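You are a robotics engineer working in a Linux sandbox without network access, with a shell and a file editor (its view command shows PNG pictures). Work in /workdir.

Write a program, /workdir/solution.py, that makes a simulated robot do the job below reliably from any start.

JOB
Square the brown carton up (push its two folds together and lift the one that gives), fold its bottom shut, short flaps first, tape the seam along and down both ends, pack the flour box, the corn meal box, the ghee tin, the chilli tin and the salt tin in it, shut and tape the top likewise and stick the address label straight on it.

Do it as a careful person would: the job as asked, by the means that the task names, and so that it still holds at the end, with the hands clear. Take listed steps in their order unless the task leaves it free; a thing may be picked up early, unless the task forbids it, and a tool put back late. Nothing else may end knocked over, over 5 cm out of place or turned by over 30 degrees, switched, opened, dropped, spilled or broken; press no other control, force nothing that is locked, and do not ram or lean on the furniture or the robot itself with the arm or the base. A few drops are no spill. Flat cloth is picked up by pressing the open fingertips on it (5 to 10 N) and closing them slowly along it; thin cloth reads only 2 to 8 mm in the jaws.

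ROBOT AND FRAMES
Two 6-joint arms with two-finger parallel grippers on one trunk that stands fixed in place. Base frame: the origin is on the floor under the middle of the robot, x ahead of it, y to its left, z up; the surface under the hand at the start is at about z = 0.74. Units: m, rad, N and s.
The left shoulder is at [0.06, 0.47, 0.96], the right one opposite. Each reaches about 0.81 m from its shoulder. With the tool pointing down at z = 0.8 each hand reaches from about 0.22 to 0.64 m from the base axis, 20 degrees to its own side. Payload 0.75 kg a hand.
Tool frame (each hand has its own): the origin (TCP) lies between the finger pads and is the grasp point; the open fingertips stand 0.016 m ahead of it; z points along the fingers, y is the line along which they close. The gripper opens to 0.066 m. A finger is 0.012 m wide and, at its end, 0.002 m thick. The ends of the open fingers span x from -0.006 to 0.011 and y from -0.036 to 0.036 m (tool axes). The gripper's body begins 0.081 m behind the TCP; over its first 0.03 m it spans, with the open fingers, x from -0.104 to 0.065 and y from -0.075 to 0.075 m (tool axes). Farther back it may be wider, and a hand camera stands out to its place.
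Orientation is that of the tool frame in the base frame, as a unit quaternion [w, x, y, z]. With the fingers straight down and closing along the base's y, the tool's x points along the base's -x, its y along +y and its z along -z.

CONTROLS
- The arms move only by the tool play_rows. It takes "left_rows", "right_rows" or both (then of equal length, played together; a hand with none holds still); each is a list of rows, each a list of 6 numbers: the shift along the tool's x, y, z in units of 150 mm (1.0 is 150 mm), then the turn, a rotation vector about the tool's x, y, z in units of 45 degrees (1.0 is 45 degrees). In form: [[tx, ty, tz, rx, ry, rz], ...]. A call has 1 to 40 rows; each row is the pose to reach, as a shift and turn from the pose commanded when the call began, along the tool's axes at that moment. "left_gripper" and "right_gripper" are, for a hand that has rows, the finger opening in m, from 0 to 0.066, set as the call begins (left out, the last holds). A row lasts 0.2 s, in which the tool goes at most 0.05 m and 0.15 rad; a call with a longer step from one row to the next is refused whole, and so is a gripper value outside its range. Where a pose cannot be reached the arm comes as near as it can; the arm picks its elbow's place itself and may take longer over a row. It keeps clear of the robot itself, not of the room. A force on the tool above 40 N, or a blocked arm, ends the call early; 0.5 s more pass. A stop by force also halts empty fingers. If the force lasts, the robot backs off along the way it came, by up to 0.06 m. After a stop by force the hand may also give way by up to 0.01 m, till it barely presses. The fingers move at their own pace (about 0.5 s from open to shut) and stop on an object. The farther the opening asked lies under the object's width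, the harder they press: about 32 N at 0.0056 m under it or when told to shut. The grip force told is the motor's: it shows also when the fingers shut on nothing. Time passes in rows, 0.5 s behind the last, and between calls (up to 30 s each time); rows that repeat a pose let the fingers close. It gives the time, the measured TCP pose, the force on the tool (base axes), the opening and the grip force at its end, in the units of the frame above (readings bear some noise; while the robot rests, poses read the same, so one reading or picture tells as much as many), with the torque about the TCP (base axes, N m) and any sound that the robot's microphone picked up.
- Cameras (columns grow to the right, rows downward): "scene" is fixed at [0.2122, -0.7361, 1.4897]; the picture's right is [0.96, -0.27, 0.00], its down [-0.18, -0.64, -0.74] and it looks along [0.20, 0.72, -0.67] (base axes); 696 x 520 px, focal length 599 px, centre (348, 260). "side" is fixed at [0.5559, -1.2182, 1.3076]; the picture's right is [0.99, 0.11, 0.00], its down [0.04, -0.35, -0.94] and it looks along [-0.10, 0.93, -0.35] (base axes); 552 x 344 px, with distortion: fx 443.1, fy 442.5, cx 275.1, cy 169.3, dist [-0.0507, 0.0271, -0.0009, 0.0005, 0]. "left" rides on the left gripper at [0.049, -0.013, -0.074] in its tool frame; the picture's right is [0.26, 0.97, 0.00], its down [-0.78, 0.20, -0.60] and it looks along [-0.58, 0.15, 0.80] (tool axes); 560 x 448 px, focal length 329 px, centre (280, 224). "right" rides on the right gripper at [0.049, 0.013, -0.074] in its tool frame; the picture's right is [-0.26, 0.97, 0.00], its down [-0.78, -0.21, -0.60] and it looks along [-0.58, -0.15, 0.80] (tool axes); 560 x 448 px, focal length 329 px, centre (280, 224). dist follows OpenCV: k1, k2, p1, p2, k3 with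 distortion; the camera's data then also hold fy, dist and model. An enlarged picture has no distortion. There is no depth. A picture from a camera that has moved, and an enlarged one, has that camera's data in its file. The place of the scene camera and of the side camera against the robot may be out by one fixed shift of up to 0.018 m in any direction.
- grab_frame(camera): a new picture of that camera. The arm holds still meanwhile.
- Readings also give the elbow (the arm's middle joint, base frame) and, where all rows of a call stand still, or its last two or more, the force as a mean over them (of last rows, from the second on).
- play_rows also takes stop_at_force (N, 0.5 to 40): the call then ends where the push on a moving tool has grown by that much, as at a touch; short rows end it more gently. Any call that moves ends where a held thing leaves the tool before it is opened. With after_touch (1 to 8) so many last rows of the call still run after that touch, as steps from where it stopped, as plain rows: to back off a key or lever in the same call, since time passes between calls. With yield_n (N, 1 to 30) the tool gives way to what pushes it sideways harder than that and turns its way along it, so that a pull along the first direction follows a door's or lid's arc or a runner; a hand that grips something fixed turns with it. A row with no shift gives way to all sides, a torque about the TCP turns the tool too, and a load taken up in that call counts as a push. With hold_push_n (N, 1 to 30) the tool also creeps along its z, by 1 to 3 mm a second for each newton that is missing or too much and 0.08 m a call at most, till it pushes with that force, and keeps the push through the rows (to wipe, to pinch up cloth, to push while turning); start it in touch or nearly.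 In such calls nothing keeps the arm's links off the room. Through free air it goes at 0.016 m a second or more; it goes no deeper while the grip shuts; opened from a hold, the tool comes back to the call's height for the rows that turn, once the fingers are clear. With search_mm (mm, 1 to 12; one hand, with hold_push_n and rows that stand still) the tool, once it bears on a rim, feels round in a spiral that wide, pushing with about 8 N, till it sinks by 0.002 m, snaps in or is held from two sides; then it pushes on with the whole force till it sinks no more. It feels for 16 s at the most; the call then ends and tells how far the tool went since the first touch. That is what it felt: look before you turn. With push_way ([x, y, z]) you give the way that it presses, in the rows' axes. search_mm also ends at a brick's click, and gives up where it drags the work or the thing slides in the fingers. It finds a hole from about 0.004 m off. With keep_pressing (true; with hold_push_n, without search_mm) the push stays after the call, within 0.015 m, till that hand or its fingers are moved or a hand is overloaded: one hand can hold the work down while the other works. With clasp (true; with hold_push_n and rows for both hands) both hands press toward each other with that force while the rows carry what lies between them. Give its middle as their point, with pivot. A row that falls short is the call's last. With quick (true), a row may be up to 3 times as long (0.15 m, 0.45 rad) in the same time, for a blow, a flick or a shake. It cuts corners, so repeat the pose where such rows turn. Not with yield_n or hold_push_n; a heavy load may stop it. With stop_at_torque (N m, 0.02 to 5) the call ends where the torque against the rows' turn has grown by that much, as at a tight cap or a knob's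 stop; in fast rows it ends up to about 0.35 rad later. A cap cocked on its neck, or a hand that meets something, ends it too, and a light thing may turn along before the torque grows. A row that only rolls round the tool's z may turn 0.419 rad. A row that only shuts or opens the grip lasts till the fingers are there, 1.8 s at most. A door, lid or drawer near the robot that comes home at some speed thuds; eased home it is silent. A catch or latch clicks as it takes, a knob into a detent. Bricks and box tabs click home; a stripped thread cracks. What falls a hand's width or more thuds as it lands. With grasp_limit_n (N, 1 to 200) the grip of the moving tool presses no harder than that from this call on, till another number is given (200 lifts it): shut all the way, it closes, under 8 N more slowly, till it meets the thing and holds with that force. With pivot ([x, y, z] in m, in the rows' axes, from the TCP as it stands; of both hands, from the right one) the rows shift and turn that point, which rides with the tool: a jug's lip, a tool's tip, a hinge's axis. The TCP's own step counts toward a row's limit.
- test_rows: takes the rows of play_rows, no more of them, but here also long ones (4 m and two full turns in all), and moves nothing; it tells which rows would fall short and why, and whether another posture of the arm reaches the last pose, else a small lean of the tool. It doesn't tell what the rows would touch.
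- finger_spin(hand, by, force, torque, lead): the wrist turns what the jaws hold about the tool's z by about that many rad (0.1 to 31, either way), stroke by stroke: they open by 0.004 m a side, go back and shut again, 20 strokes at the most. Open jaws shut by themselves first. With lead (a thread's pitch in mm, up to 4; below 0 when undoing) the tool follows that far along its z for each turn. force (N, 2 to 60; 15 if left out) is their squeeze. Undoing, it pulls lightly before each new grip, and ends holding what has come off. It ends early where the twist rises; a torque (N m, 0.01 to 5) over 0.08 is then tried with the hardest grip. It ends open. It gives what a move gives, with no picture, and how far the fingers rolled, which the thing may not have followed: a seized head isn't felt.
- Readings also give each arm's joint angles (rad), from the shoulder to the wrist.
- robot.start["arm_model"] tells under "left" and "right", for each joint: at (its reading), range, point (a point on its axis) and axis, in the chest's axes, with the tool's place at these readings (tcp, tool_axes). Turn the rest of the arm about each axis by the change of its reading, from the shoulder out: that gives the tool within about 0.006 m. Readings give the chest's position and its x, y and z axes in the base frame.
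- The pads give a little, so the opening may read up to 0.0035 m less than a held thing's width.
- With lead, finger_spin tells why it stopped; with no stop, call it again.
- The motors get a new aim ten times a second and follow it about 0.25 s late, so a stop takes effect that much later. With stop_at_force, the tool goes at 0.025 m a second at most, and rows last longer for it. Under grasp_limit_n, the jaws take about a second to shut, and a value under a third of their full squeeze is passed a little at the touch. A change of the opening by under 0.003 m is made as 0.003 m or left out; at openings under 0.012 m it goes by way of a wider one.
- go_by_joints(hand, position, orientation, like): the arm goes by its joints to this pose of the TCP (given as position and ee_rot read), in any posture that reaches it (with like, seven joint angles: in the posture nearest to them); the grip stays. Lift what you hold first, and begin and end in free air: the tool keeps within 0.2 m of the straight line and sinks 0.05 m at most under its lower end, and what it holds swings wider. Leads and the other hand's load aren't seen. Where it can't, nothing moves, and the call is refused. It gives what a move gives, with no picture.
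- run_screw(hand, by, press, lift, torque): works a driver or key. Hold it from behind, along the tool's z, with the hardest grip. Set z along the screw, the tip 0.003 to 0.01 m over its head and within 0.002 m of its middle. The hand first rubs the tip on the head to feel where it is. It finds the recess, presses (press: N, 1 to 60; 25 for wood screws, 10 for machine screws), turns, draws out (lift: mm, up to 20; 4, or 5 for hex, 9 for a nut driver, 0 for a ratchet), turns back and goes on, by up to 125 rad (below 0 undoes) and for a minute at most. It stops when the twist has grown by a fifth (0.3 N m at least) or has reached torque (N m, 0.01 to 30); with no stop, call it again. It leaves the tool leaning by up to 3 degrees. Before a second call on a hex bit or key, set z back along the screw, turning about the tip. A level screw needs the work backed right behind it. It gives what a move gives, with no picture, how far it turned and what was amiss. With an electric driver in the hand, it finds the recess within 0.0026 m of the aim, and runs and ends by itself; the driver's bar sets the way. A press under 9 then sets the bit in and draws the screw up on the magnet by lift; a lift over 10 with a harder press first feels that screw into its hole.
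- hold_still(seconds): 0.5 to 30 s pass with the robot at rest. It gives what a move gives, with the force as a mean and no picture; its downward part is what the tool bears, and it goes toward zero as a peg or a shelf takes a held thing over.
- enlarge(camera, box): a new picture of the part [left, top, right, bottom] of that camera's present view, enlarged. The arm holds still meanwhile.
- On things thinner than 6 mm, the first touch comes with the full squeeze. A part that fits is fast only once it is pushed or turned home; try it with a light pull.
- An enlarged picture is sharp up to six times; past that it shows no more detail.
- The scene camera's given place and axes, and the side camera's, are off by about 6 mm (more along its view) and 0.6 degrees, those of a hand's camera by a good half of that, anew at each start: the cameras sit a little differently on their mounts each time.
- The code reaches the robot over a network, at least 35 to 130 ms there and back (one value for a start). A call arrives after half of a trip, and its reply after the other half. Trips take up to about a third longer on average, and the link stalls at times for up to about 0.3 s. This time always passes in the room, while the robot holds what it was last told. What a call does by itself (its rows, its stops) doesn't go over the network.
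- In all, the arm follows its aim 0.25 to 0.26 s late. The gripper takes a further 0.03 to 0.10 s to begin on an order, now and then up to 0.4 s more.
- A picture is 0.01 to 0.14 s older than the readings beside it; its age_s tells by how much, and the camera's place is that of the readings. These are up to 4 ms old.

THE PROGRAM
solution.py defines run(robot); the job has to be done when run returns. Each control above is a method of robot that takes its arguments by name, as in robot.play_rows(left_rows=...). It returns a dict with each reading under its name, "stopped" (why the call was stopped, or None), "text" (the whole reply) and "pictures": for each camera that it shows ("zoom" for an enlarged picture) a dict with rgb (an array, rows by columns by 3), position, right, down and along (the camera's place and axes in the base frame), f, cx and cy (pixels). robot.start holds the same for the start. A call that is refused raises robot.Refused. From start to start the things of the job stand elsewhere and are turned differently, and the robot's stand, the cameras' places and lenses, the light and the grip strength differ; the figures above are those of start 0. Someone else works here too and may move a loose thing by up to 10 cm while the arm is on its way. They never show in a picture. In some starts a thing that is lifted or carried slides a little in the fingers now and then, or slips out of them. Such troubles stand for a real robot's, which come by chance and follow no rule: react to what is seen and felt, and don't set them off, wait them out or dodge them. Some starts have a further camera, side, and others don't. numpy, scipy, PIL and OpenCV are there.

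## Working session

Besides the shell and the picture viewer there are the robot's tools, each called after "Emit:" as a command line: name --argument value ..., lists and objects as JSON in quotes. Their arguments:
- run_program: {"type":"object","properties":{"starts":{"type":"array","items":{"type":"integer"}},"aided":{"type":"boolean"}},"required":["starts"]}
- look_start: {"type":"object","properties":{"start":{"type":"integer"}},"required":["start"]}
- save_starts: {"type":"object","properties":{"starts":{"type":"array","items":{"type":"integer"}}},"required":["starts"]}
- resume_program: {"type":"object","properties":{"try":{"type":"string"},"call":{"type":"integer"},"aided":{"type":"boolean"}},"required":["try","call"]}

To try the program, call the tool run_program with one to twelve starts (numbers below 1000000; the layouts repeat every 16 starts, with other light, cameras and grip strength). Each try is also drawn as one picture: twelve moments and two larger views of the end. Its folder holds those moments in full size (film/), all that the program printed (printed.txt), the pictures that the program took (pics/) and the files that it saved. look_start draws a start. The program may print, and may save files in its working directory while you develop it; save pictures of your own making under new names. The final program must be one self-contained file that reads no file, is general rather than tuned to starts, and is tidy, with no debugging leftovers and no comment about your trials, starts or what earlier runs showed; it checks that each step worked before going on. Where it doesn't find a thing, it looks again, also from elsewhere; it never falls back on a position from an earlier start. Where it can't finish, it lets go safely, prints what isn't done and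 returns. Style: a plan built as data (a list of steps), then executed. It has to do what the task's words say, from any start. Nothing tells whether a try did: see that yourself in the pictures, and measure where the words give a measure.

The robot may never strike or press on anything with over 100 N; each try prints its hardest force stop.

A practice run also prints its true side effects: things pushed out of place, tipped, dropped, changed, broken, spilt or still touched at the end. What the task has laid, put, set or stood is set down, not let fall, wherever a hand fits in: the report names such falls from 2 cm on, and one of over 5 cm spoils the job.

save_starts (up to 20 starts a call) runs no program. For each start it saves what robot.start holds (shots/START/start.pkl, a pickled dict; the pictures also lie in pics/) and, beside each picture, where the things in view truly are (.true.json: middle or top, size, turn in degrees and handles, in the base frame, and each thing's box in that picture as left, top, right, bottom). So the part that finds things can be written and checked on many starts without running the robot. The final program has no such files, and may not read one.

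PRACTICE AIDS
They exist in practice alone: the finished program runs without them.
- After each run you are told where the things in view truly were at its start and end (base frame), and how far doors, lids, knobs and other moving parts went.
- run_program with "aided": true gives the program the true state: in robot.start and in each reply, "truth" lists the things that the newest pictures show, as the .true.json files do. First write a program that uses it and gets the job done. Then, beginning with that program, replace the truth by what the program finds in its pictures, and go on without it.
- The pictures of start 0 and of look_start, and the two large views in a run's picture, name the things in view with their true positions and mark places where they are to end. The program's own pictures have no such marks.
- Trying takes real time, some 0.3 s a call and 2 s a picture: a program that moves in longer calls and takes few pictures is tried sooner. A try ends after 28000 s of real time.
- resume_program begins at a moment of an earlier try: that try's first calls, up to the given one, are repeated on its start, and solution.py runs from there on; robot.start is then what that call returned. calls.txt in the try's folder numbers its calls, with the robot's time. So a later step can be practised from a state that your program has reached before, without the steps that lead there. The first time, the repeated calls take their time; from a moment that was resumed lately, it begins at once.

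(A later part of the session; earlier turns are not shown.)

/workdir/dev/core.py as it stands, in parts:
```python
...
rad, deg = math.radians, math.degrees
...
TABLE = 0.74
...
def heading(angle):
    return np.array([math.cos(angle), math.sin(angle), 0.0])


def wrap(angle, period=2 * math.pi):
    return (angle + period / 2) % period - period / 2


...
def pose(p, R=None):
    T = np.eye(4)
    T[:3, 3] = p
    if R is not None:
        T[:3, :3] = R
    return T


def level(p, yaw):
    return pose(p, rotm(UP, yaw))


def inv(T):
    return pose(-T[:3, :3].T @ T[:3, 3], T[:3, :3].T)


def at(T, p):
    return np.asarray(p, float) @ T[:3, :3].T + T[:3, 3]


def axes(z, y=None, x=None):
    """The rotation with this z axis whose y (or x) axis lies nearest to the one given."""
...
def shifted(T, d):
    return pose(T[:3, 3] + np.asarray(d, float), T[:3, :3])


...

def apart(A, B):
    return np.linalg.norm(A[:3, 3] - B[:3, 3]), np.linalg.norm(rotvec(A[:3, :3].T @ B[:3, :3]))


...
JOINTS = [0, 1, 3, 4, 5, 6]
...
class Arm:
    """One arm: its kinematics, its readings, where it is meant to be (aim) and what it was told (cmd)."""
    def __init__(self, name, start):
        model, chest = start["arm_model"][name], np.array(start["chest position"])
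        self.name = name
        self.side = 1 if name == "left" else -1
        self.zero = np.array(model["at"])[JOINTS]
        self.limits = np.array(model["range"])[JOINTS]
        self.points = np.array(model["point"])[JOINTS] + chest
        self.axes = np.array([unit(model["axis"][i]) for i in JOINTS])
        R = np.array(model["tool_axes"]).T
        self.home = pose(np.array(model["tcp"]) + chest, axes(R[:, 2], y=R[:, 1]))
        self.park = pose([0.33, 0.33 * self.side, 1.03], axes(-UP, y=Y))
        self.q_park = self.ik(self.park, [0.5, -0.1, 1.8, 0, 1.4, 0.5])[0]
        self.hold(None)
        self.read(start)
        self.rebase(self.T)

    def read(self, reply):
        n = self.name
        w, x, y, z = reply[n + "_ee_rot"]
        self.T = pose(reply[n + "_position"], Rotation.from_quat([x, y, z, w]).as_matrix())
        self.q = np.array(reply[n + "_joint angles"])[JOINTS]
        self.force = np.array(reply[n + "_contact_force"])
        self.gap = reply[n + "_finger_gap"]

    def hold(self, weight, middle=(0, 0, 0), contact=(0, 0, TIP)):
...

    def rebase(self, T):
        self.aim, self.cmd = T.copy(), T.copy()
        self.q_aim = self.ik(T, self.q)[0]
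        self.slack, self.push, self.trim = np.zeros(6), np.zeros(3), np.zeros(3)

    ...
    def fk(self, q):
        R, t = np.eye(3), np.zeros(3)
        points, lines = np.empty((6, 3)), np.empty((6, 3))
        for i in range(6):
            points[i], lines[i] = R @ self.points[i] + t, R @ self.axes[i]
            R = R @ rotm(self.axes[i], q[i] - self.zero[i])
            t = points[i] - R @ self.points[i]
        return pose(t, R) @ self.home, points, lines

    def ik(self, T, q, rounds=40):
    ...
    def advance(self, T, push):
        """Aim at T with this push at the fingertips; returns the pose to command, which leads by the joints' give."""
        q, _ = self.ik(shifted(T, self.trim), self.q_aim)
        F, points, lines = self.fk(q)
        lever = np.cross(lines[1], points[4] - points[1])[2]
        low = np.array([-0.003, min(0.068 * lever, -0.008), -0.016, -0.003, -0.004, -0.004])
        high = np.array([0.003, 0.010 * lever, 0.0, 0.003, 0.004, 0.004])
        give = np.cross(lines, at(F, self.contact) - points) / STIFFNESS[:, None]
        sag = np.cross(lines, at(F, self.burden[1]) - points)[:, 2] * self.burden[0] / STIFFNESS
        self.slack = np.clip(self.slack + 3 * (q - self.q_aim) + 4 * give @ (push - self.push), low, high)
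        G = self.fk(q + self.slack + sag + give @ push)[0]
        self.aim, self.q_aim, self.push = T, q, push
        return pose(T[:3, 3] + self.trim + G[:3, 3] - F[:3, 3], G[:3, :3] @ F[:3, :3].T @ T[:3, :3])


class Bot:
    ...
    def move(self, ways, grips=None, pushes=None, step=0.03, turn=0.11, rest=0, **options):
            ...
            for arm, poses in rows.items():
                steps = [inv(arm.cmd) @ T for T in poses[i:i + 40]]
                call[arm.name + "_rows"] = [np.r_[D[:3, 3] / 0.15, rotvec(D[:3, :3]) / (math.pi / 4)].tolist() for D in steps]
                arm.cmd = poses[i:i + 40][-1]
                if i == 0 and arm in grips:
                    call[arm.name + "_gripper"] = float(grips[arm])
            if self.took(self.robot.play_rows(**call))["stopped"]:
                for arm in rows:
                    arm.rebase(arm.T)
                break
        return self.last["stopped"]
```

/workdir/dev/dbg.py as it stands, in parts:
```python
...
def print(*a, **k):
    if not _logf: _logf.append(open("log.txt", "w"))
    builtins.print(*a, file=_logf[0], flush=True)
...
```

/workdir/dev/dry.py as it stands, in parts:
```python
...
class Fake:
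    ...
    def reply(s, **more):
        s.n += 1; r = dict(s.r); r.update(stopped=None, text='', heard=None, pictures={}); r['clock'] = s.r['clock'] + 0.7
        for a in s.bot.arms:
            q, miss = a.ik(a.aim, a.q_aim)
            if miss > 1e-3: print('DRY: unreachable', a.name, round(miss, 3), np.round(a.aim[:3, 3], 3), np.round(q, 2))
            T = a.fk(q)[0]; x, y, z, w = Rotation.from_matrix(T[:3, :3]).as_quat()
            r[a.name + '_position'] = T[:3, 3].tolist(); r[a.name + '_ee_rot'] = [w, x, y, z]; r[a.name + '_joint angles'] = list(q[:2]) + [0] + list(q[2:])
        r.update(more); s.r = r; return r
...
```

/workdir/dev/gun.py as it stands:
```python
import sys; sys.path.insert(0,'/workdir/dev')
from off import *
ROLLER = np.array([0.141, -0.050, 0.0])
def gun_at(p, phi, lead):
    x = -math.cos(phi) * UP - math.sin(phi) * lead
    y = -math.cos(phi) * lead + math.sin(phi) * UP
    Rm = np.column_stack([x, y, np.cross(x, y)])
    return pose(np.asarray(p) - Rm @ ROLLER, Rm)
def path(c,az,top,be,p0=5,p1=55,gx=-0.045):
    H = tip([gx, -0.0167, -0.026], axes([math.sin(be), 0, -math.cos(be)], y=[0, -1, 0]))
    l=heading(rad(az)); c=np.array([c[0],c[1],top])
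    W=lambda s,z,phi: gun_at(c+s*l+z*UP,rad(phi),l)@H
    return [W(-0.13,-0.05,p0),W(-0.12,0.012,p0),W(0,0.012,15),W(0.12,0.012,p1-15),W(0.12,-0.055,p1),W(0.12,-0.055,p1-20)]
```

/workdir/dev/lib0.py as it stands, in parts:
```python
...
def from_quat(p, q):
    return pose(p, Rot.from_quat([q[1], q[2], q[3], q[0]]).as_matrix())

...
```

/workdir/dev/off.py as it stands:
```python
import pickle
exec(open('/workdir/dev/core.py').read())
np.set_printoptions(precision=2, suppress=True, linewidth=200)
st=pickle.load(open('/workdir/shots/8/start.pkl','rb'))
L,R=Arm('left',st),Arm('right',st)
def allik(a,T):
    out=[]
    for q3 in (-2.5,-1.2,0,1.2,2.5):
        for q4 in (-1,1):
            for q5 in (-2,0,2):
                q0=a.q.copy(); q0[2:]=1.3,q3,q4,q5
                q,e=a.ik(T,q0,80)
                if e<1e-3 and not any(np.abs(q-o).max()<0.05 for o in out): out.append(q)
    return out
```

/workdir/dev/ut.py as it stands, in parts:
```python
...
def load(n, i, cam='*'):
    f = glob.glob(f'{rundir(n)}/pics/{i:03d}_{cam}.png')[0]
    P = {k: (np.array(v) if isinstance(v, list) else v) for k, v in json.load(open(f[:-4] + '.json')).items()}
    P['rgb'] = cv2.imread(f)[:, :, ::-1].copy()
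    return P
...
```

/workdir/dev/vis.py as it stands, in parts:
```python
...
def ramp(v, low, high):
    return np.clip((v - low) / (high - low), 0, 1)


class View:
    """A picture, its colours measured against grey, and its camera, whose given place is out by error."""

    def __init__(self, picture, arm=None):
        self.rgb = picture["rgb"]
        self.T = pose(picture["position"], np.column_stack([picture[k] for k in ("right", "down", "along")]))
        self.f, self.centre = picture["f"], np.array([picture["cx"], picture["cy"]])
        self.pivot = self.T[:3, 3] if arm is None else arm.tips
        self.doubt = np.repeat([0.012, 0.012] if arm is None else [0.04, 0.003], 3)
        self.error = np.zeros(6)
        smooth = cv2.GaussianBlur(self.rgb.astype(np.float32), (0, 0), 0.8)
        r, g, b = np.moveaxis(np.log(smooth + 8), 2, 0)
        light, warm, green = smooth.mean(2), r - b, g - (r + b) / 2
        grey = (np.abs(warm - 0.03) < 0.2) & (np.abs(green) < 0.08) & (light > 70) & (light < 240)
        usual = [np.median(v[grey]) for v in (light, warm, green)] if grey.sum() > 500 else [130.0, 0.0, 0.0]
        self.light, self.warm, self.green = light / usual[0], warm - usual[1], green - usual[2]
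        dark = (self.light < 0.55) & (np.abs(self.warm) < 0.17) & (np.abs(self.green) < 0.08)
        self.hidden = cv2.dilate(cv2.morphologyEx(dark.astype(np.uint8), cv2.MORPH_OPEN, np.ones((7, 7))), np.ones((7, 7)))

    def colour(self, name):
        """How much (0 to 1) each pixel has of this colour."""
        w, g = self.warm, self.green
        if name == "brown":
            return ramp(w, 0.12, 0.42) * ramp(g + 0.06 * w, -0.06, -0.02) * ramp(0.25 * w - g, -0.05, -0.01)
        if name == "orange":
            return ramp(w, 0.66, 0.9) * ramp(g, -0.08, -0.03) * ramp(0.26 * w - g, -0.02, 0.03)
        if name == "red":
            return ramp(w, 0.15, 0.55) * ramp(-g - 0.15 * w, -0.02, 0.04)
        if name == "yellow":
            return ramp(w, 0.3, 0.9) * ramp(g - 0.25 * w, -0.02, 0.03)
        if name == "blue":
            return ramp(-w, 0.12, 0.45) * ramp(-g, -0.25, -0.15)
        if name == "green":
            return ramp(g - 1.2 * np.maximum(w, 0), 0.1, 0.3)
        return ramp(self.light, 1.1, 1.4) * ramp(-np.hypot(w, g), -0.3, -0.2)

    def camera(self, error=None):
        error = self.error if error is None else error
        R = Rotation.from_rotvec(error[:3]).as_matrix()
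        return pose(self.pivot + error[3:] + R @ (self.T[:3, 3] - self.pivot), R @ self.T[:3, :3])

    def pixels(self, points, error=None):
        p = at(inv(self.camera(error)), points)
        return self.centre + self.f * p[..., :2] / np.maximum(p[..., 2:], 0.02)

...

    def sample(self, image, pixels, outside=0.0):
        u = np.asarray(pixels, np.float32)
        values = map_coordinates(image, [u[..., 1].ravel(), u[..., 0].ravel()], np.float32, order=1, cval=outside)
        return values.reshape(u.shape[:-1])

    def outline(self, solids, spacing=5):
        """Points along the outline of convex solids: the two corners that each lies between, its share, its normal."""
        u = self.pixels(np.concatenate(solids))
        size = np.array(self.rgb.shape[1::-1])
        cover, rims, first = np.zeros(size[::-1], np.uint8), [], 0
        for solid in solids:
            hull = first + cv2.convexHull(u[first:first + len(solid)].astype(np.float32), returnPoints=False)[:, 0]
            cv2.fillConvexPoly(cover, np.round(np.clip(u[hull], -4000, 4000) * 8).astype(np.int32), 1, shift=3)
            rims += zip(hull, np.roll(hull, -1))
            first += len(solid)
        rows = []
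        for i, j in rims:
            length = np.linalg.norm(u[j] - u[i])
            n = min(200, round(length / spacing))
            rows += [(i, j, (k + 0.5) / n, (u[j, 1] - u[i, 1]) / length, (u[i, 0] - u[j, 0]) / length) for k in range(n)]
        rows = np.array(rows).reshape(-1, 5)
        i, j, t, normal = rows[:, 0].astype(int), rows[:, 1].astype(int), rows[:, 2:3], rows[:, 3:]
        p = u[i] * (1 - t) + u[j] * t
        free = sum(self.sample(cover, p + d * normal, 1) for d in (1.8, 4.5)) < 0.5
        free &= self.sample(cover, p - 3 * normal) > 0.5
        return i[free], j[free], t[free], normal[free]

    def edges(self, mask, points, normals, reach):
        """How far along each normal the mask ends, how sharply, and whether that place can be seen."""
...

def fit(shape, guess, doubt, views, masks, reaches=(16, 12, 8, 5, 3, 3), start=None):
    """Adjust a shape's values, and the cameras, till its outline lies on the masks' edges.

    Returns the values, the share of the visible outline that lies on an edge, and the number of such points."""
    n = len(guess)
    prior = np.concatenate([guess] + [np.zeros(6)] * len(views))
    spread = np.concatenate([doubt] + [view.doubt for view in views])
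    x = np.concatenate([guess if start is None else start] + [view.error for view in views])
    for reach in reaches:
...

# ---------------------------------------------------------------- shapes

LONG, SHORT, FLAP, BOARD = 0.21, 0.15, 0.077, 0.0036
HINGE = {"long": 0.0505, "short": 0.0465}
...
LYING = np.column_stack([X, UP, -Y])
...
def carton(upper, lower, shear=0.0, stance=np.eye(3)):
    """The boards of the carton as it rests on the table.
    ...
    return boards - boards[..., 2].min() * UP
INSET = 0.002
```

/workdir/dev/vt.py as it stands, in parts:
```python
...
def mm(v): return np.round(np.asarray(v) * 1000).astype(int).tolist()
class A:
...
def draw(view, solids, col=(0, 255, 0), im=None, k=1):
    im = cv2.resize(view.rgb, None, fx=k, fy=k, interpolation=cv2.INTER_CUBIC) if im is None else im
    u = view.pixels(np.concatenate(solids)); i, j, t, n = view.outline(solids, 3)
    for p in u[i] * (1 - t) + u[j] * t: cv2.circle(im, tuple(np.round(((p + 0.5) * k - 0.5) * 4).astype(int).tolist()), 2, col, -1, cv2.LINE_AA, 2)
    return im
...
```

```bash
mkdir -p /workdir/dev/old && cd /workdir/dev && mv e*.py s[1-5].py r[0-9].py fit*.py lib*.py gun.py old/ && cp core.py dbg.py vis.py old/ && python3 - <<'EOF'
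s=open('core.py').read()
s=s.replace('''def apart(A, B):''','''def carried(T, A, B):
    """T, shifted and turned on the spot as much as it takes from A to B."""
    return pose(T[:3, 3] + B[:3, 3] - A[:3, 3], B[:3, :3] @ A[:3, :3].T @ T[:3, :3])


def twist(v):
    return pose(v[3:], Rotation.from_rotvec(v[:3]).as_matrix())


def yaw_of(T):
    return math.atan2(T[1, 0], T[0, 0])


def apart(A, B):''')
s=s.replace('''        self.home = pose(np.array(model["tcp"]) + chest, axes(R[:, 2], y=R[:, 1]))
''','''        self.home = pose(np.array(model["tcp"]) + chest, axes(R[:, 2], y=R[:, 1]))
        self.shoulder = self.points[1]
        self.offset, self.lens = np.zeros(6), np.zeros(6)
''')
s=s.replace('''        self.q_park = self.ik(self.park, [0.5, -0.1, 1.8, 0, 1.4, 0.5])[0]
''','')
s=s.replace('self.rebase(self.T)','self.rebase()').replace('arm.rebase(arm.T)','arm.rebase()')
s=s.replace('''        self.T = pose(reply[n + "_position"], Rotation.from_quat([x, y, z, w]).as_matrix())
        self.q = np.array(reply[n + "_joint angles"])[JOINTS]
        self.force = np.array(reply[n + "_contact_force"])
        self.gap = reply[n + "_finger_gap"]
''','''        self.reading = pose(reply[n + "_position"], Rotation.from_quat([x, y, z, w]).as_matrix())
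        self.q = np.array(reply[n + "_joint angles"])[JOINTS]
        self.T = self.corrected(self.reading, self.q, self.offset)
        self.gap = reply[n + "_finger_gap"]

    def corrected(self, T, q, offset):
        """Where the tool is when it reads T at the joint readings q, if these are out by offset."""
        return carried(T, self.fk(q - self.offset)[0], self.fk(q - self.offset + offset)[0])

    def calibrate(self, offset, lens):
        """Take over by how much the joints' readings and the place of the hand's camera are out."""
        self.aim = carried(self.aim, self.fk(self.q_aim)[0], self.fk(self.q_aim - self.offset + offset)[0])
        self.offset, self.lens = offset, lens
        self.T = self.corrected(self.reading, self.q, offset)
''')
s=s.replace('''    def rebase(self, T):
        self.aim, self.cmd = T.copy(), T.copy()
        self.q_aim = self.ik(T, self.q)[0]
''','''    def rebase(self):
        self.aim, self.cmd = self.T, self.reading
        self.q_aim = self.ik(self.T, self.q)[0]
''')
s=s.replace("q[i] - self.zero[i])","q[i] + self.offset[i] - self.zero[i])")
s=s.replace('''        G = self.fk(q + self.slack + sag + give @ push)[0]
        self.aim, self.q_aim, self.push = T, q, push
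        return pose(T[:3, 3] + self.trim + G[:3, 3] - F[:3, 3], G[:3, :3] @ F[:3, :3].T @ T[:3, :3])
''','''        self.aim, self.q_aim, self.push = T, q, push
        return carried(shifted(T, self.trim), F, self.fk(q - self.offset + self.slack + sag + give @ push)[0])
''')
open('core.py','w').write(s)

s=open('vis.py').read()
a=s.index('class View:'); b=s.index('    def colour(')
s=s[:a]+'''class View:
    """A picture, its colours measured against grey, and its camera."""

    def __init__(self, picture, arm=None):
        self.rgb, self.arm = picture["rgb"], arm
        self.camera = pose(picture["position"], np.column_stack([picture[k] for k in ("right", "down", "along")]))
        self.f, self.centre = picture["f"], np.array([picture["cx"], picture["cy"]])
        if arm is not None:
            self.reading, self.q, self.mount = arm.reading, arm.q, inv(arm.reading) @ self.camera
            self.camera = self.placed(arm.offset, arm.lens)
        smooth = cv2.GaussianBlur(self.rgb.astype(np.float32), (0, 0), 0.8)
        r, g, b = np.moveaxis(np.log(smooth + 8), 2, 0)
        light, warm, green = smooth.mean(2), r - b, g - (r + b) / 2
        grey = (np.abs(warm - 0.03) < 0.2) & (np.abs(green) < 0.08) & (light > 70) & (light < 240)
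        usual = [np.median(v[grey]) for v in (light, warm, green)] if grey.sum() > 500 else [130.0, 0.0, 0.0]
        self.light, self.warm, self.green = light / usual[0], warm - usual[1], green - usual[2]
        dark = (self.light < 0.55) & (np.abs(self.warm) < 0.17) & (np.abs(self.green) < 0.08)
        self.hidden = cv2.dilate(cv2.morphologyEx(dark.astype(np.uint8), cv2.MORPH_OPEN, np.ones((7, 7))), np.ones((7, 7)))

    def placed(self, offset, lens):
        """The pose of a hand's camera if the joints' readings and its mount are out by so much."""
        return self.arm.corrected(self.reading, self.q, offset) @ twist(lens) @ self.mount

'''+s[b:]
a=s.index('    def camera(self'); b=s.index('    def sample(')
s=s[:a]+'''    def pixels(self, points, camera=None):
        p = at(inv(self.camera if camera is None else camera), points)
        return self.centre + self.f * p[..., :2] / np.maximum(p[..., 2:], 0.02)

    def ground(self, pixels, z):
        """Where the rays through these pixels meet the height z."""
        u = (np.asarray(pixels, float) - self.centre) / self.f
        d = np.concatenate([u, np.ones_like(u[..., :1])], -1) @ self.camera[:3, :3].T
        return self.camera[:3, 3] + d * (z - self.camera[2, 3]) / np.minimum(d[..., 2:], -1e-3)

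'''+s[b:]
a=s.index('    def outline('); b=s.index('        rows = []')
s=s[:a]+'''    def cover(self, solids, shrink=1, camera=None):
        """The picture of convex solids, and the pixels of their corners."""
        image = np.zeros([n // shrink for n in self.rgb.shape[:2]], np.uint8)
        u = self.pixels(np.concatenate(solids), camera)
        fixed = np.round(np.clip((u + 0.5) / shrink - 0.5, -4000, 4000) * 8).astype(np.int32)
        for corners in np.split(fixed, np.cumsum([len(solid) for solid in solids])[:-1]):
            cv2.fillConvexPoly(image, cv2.convexHull(corners), 1, shift=3)
        return image, u

    def outline(self, solids, camera=None, spacing=5):
        """Points along the outline of convex solids: the two corners that each lies between, its share, its normal."""
        cover, u = self.cover(solids, 1, camera)
        rims, first = [], 0
        for solid in solids:
            hull = first + cv2.convexHull(u[first:first + len(solid)].astype(np.float32), returnPoints=False)[:, 0]
            rims += zip(hull, np.roll(hull, -1))
            first += len(solid)
'''+s[b:]
s=s.replace("n = min(200, round(length / spacing))","n = min(200, int(length / spacing + 0.7))")
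a=s.index('def fit('); b=s.index('# ---------------------------------------------------------------- shapes')
s=s[:a]+'''def fit(shape, guess, doubt, views, masks, reaches=(14, 10, 7, 5, 4, 4), cameras=None, start=None):
    """Adjust the values of a shape till its outline lies on the masks' edges; doubt is how far each may be from guess.

    Returns the values, the share of the visible outline that lies on an edge, and the number of such points."""
    guess, doubt = np.array(guess, float), np.array(doubt, float)
    cameras = cameras or (lambda values: [view.camera for view in views])
    x = guess if start is None else np.array(start, float)
    for reach in reaches:
        solids, places = shape(x), cameras(x)
        varied = [(np.concatenate(shape(x + d)), cameras(x + d)) for d in 1e-3 * np.diag(doubt)]
        slopes, offsets, weights, visible = [], [], [], 0
        for k, (view, mask) in enumerate(zip(views, masks)):
            i, j, t, normal = view.outline(solids, places[k])
            u = np.array([view.pixels(corners, moved[k]) for corners, moved in [(np.concatenate(solids), places)] + varied])
            p = u[:, i] * (1 - t) + u[:, j] * t
            offset, sharpness, seen = view.edges(mask, p[0], normal, reach)
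            slopes.append(1e3 * ((p[1:] - p[0]) * normal).sum(2).T)
            offsets.append(offset)
            weights.append(ramp(sharpness, 0.15, 0.45))
            visible += seen.sum()
        J, offset, weight = np.concatenate(slopes), np.concatenate(offsets), np.concatenate(weights)
        step = np.zeros(len(x))
        for width in (reach, 0.6 * reach, 0.4 * reach):
            w = weight / (1 + ((offset - J @ step) / width) ** 2) ** 2 / (0.75 * reach) ** 2
            step = np.linalg.solve(J.T @ (J * w[:, None]) + np.eye(len(x)), J.T @ (w * offset) - (x - guess) / doubt)
        x = x + step * doubt
    good = int(((np.abs(offset - J @ step) < 2.2) & (weight > 0.3)).sum())
    return x, good / max(visible, 1), good


def search(shape, seeds, strides, views, masks, keep=3):
    """The values, starting from the best few seeds, at which a shape covers most of the masks and least of the rest."""
    gains = [cv2.resize((2 * mask - 1) * (1 - view.hidden), None, fx=0.25, fy=0.25, interpolation=cv2.INTER_AREA)
             for view, mask in zip(views, masks)]

    def score(x):
        solids = shape(x)
        return sum(float(gain[view.cover(solids, 4)[0] > 0].sum()) for view, gain in zip(views, gains))

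    found = []
    for best, x in sorted(((score(x), tuple(x)) for x in np.array(seeds, float)), reverse=True)[:keep]:
        steps = np.diag(strides)[np.nonzero(strides)]
        for scale in (1, 1, 0.5, 0.25):
            for _ in range(12):
                nearby = max((score(x + d), tuple(x + d)) for d in scale * np.vstack([steps, -steps]))
                if nearby[0] <= best:
                    break
                best, x = nearby
        found.append((best, x))
    return [np.array(x) for _, x in sorted(found, reverse=True)]


def blobs(views, masks, z, size):
    """Where patches of the masks, about size across, lie if they are at the height z."""
    places = []
    for view, mask in zip(views, masks):
        solid = cv2.morphologyEx((mask > 0.5).astype(np.uint8), cv2.MORPH_CLOSE, np.ones((5, 5)))
        _, _, stats, middles = cv2.connectedComponentsWithStats(solid)
        for area, p in zip(stats[1:, 4], view.ground(middles[1:], z)):
            across = math.sqrt(area) * np.linalg.norm(p - view.camera[:3, 3]) / view.f
            if 0.35 * size < across < 3 * size and 0.1 < p[0] < 0.9 and abs(p[1]) < 0.85:
                places.append(p[:2])
    return places


'''+s[b:]
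s=s.replace('''LONG, SHORT, FLAP, BOARD = 0.21, 0.15, 0.077, 0.0036''','''LONG, SHORT, FLAP, BOARD, INSET = 0.21, 0.15, 0.077, 0.0036, 0.002''').replace("\nINSET = 0.002\n","\n")
s+='''

def placed(solids):
    """The shape of solids that stand on the table at x, y and yaw."""
    return lambda v: [at(level([v[0], v[1], TABLE], v[2]), solid) for solid in solids]


FLAT = carton([0] * 4, [0] * 4, rad(88), LYING)
'''
open('vis.py','w').write(s)
s=open('vt.py').read()
s=s.replace("view.outline(solids, 3)","view.outline(solids, None, 3)")
open('vt.py','w').write(s)
EOF
cat > v4.py <<'EOF'
exec(open('vt.py').read())
T0, model, out = pickle.load(open(glob.glob(f'/workdir/runs/087*/views.pkl')[0], 'rb'))
st = pickle.load(open(f'/workdir/shots/3/start.pkl', 'rb')); st['arm_model'] = model
c = T0['brown carton']; yaw = rad(c['yaw']); o = np.array([*c['centre'][:2], TABLE]) + 0.075 * heading(yaw)
arms = {n: Arm(n, st) for n in ('left', 'right')}
views = []
for name, q, T, pic, _ in out:
    a = arms[name]; a.reading, a.q = T, q; views.append(View(pic, a))
masks = [v.colour('brown') * (1 - v.colour('orange')) for v in views]
D = np.r_[[0.012, 0.012, 0.015, 0.03, 0.03, 0.05], [0.006] * 3, [0.002] * 3]
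def calib(idx, g):
    V, M = [views[k] for k in idx], [masks[k] for k in idx]
    cams = lambda x: [v.placed(*np.split(x[3:15] if v.arm.side > 0 else x[15:], 2)) for v in V]
    t0 = time.time()
    x, share, n = fit(placed(FLAT), np.r_[g, np.zeros(24)], np.r_[0.05, 0.05, 0.2, D, D], V, M, (60, 45, 32, 24, 16, 12, 8, 6, 4, 4, 4), cams)
    return x, share, n, time.time() - t0
t0 = time.time(); idx = [0, 12]
seeds = [[*p, a] for p in blobs([views[k] for k in idx], [masks[k] for k in idx], TABLE, 0.3) for a in np.radians(np.arange(0, 180, 15))]
g = search(placed([FLAT.reshape(-1, 3)]), seeds, [0.02, 0.02, 0.1], [views[k] for k in idx], [masks[k] for k in idx])[0]
g[2] = yaw + wrap(g[2] - yaw, math.pi); print('search', mm(g[:2] - o[:2]), deg(g[2] - yaw), time.time() - t0)
x0, share, n, t = calib(range(24), g)
print(mm(x0[:2] - o[:2]), round(deg(x0[2] - yaw), 2), share, n, t); print(mm(x0[3:15]), mm(x0[15:]))
rng = np.random.default_rng(0)
for k in (3, 4, 4, 6, 6, 6, 8):
    idx = list(rng.choice(12, k, False)) + list(12 + rng.choice(12, k, False))
    x, share, n, t = calib(idx, g)
    e = []
    for a, s in ((arms['left'], slice(3, 9)), (arms['right'], slice(15, 21))):
        d = [apart(a.fk(v.q + x[s])[0], a.fk(v.q + x0[s])[0]) for v in views if v.arm is a]; e.append((round(max(p for p, _ in d) * 1000, 1), round(deg(max(r for _, r in d)), 2)))
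    print(k, mm(x[:2] - o[:2]), round(deg(x[2] - yaw), 2), round(share, 2), e)
EOF
python3 v4.py
```

```text
search [2, 4] -2.161972439135296 0.025259733200073242
[0, -1] -0.25 0.9730346401161585 4691 2.625516176223755
[-3, 0, -5, 18, 7, 21, -4, -6, 0, 2, -3, -1] [6, 8, -14, -28, 32, -78, 10, 3, -1, -1, -2, 0]
3 [0, -2] -1.13 0.98 [(np.float64(2.0), 1.1), (np.float64(4.7), 1.0)]
4 [1, -1] -0.71 0.98 [(np.float64(1.1), 0.63), (np.float64(1.2), 0.48)]
4 [-2, -3] -0.74 0.98 [(np.float64(2.9), 0.52), (np.float64(7.5), 1.2)]
6 [0, -1] -0.31 0.98 [(np.float64(0.5), 0.14), (np.float64(1.8), 0.12)]
6 [-1, -1] -0.35 0.98 [(np.float64(0.7), 0.11), (np.float64(1.0), 0.09)]
6 [-1, -3] -0.48 0.98 [(np.float64(1.5), 0.29), (np.float64(1.7), 0.14)]
8 [0, -2] -0.41 0.98 [(np.float64(0.3), 0.18), (np.float64(0.4), 0.17)]
```

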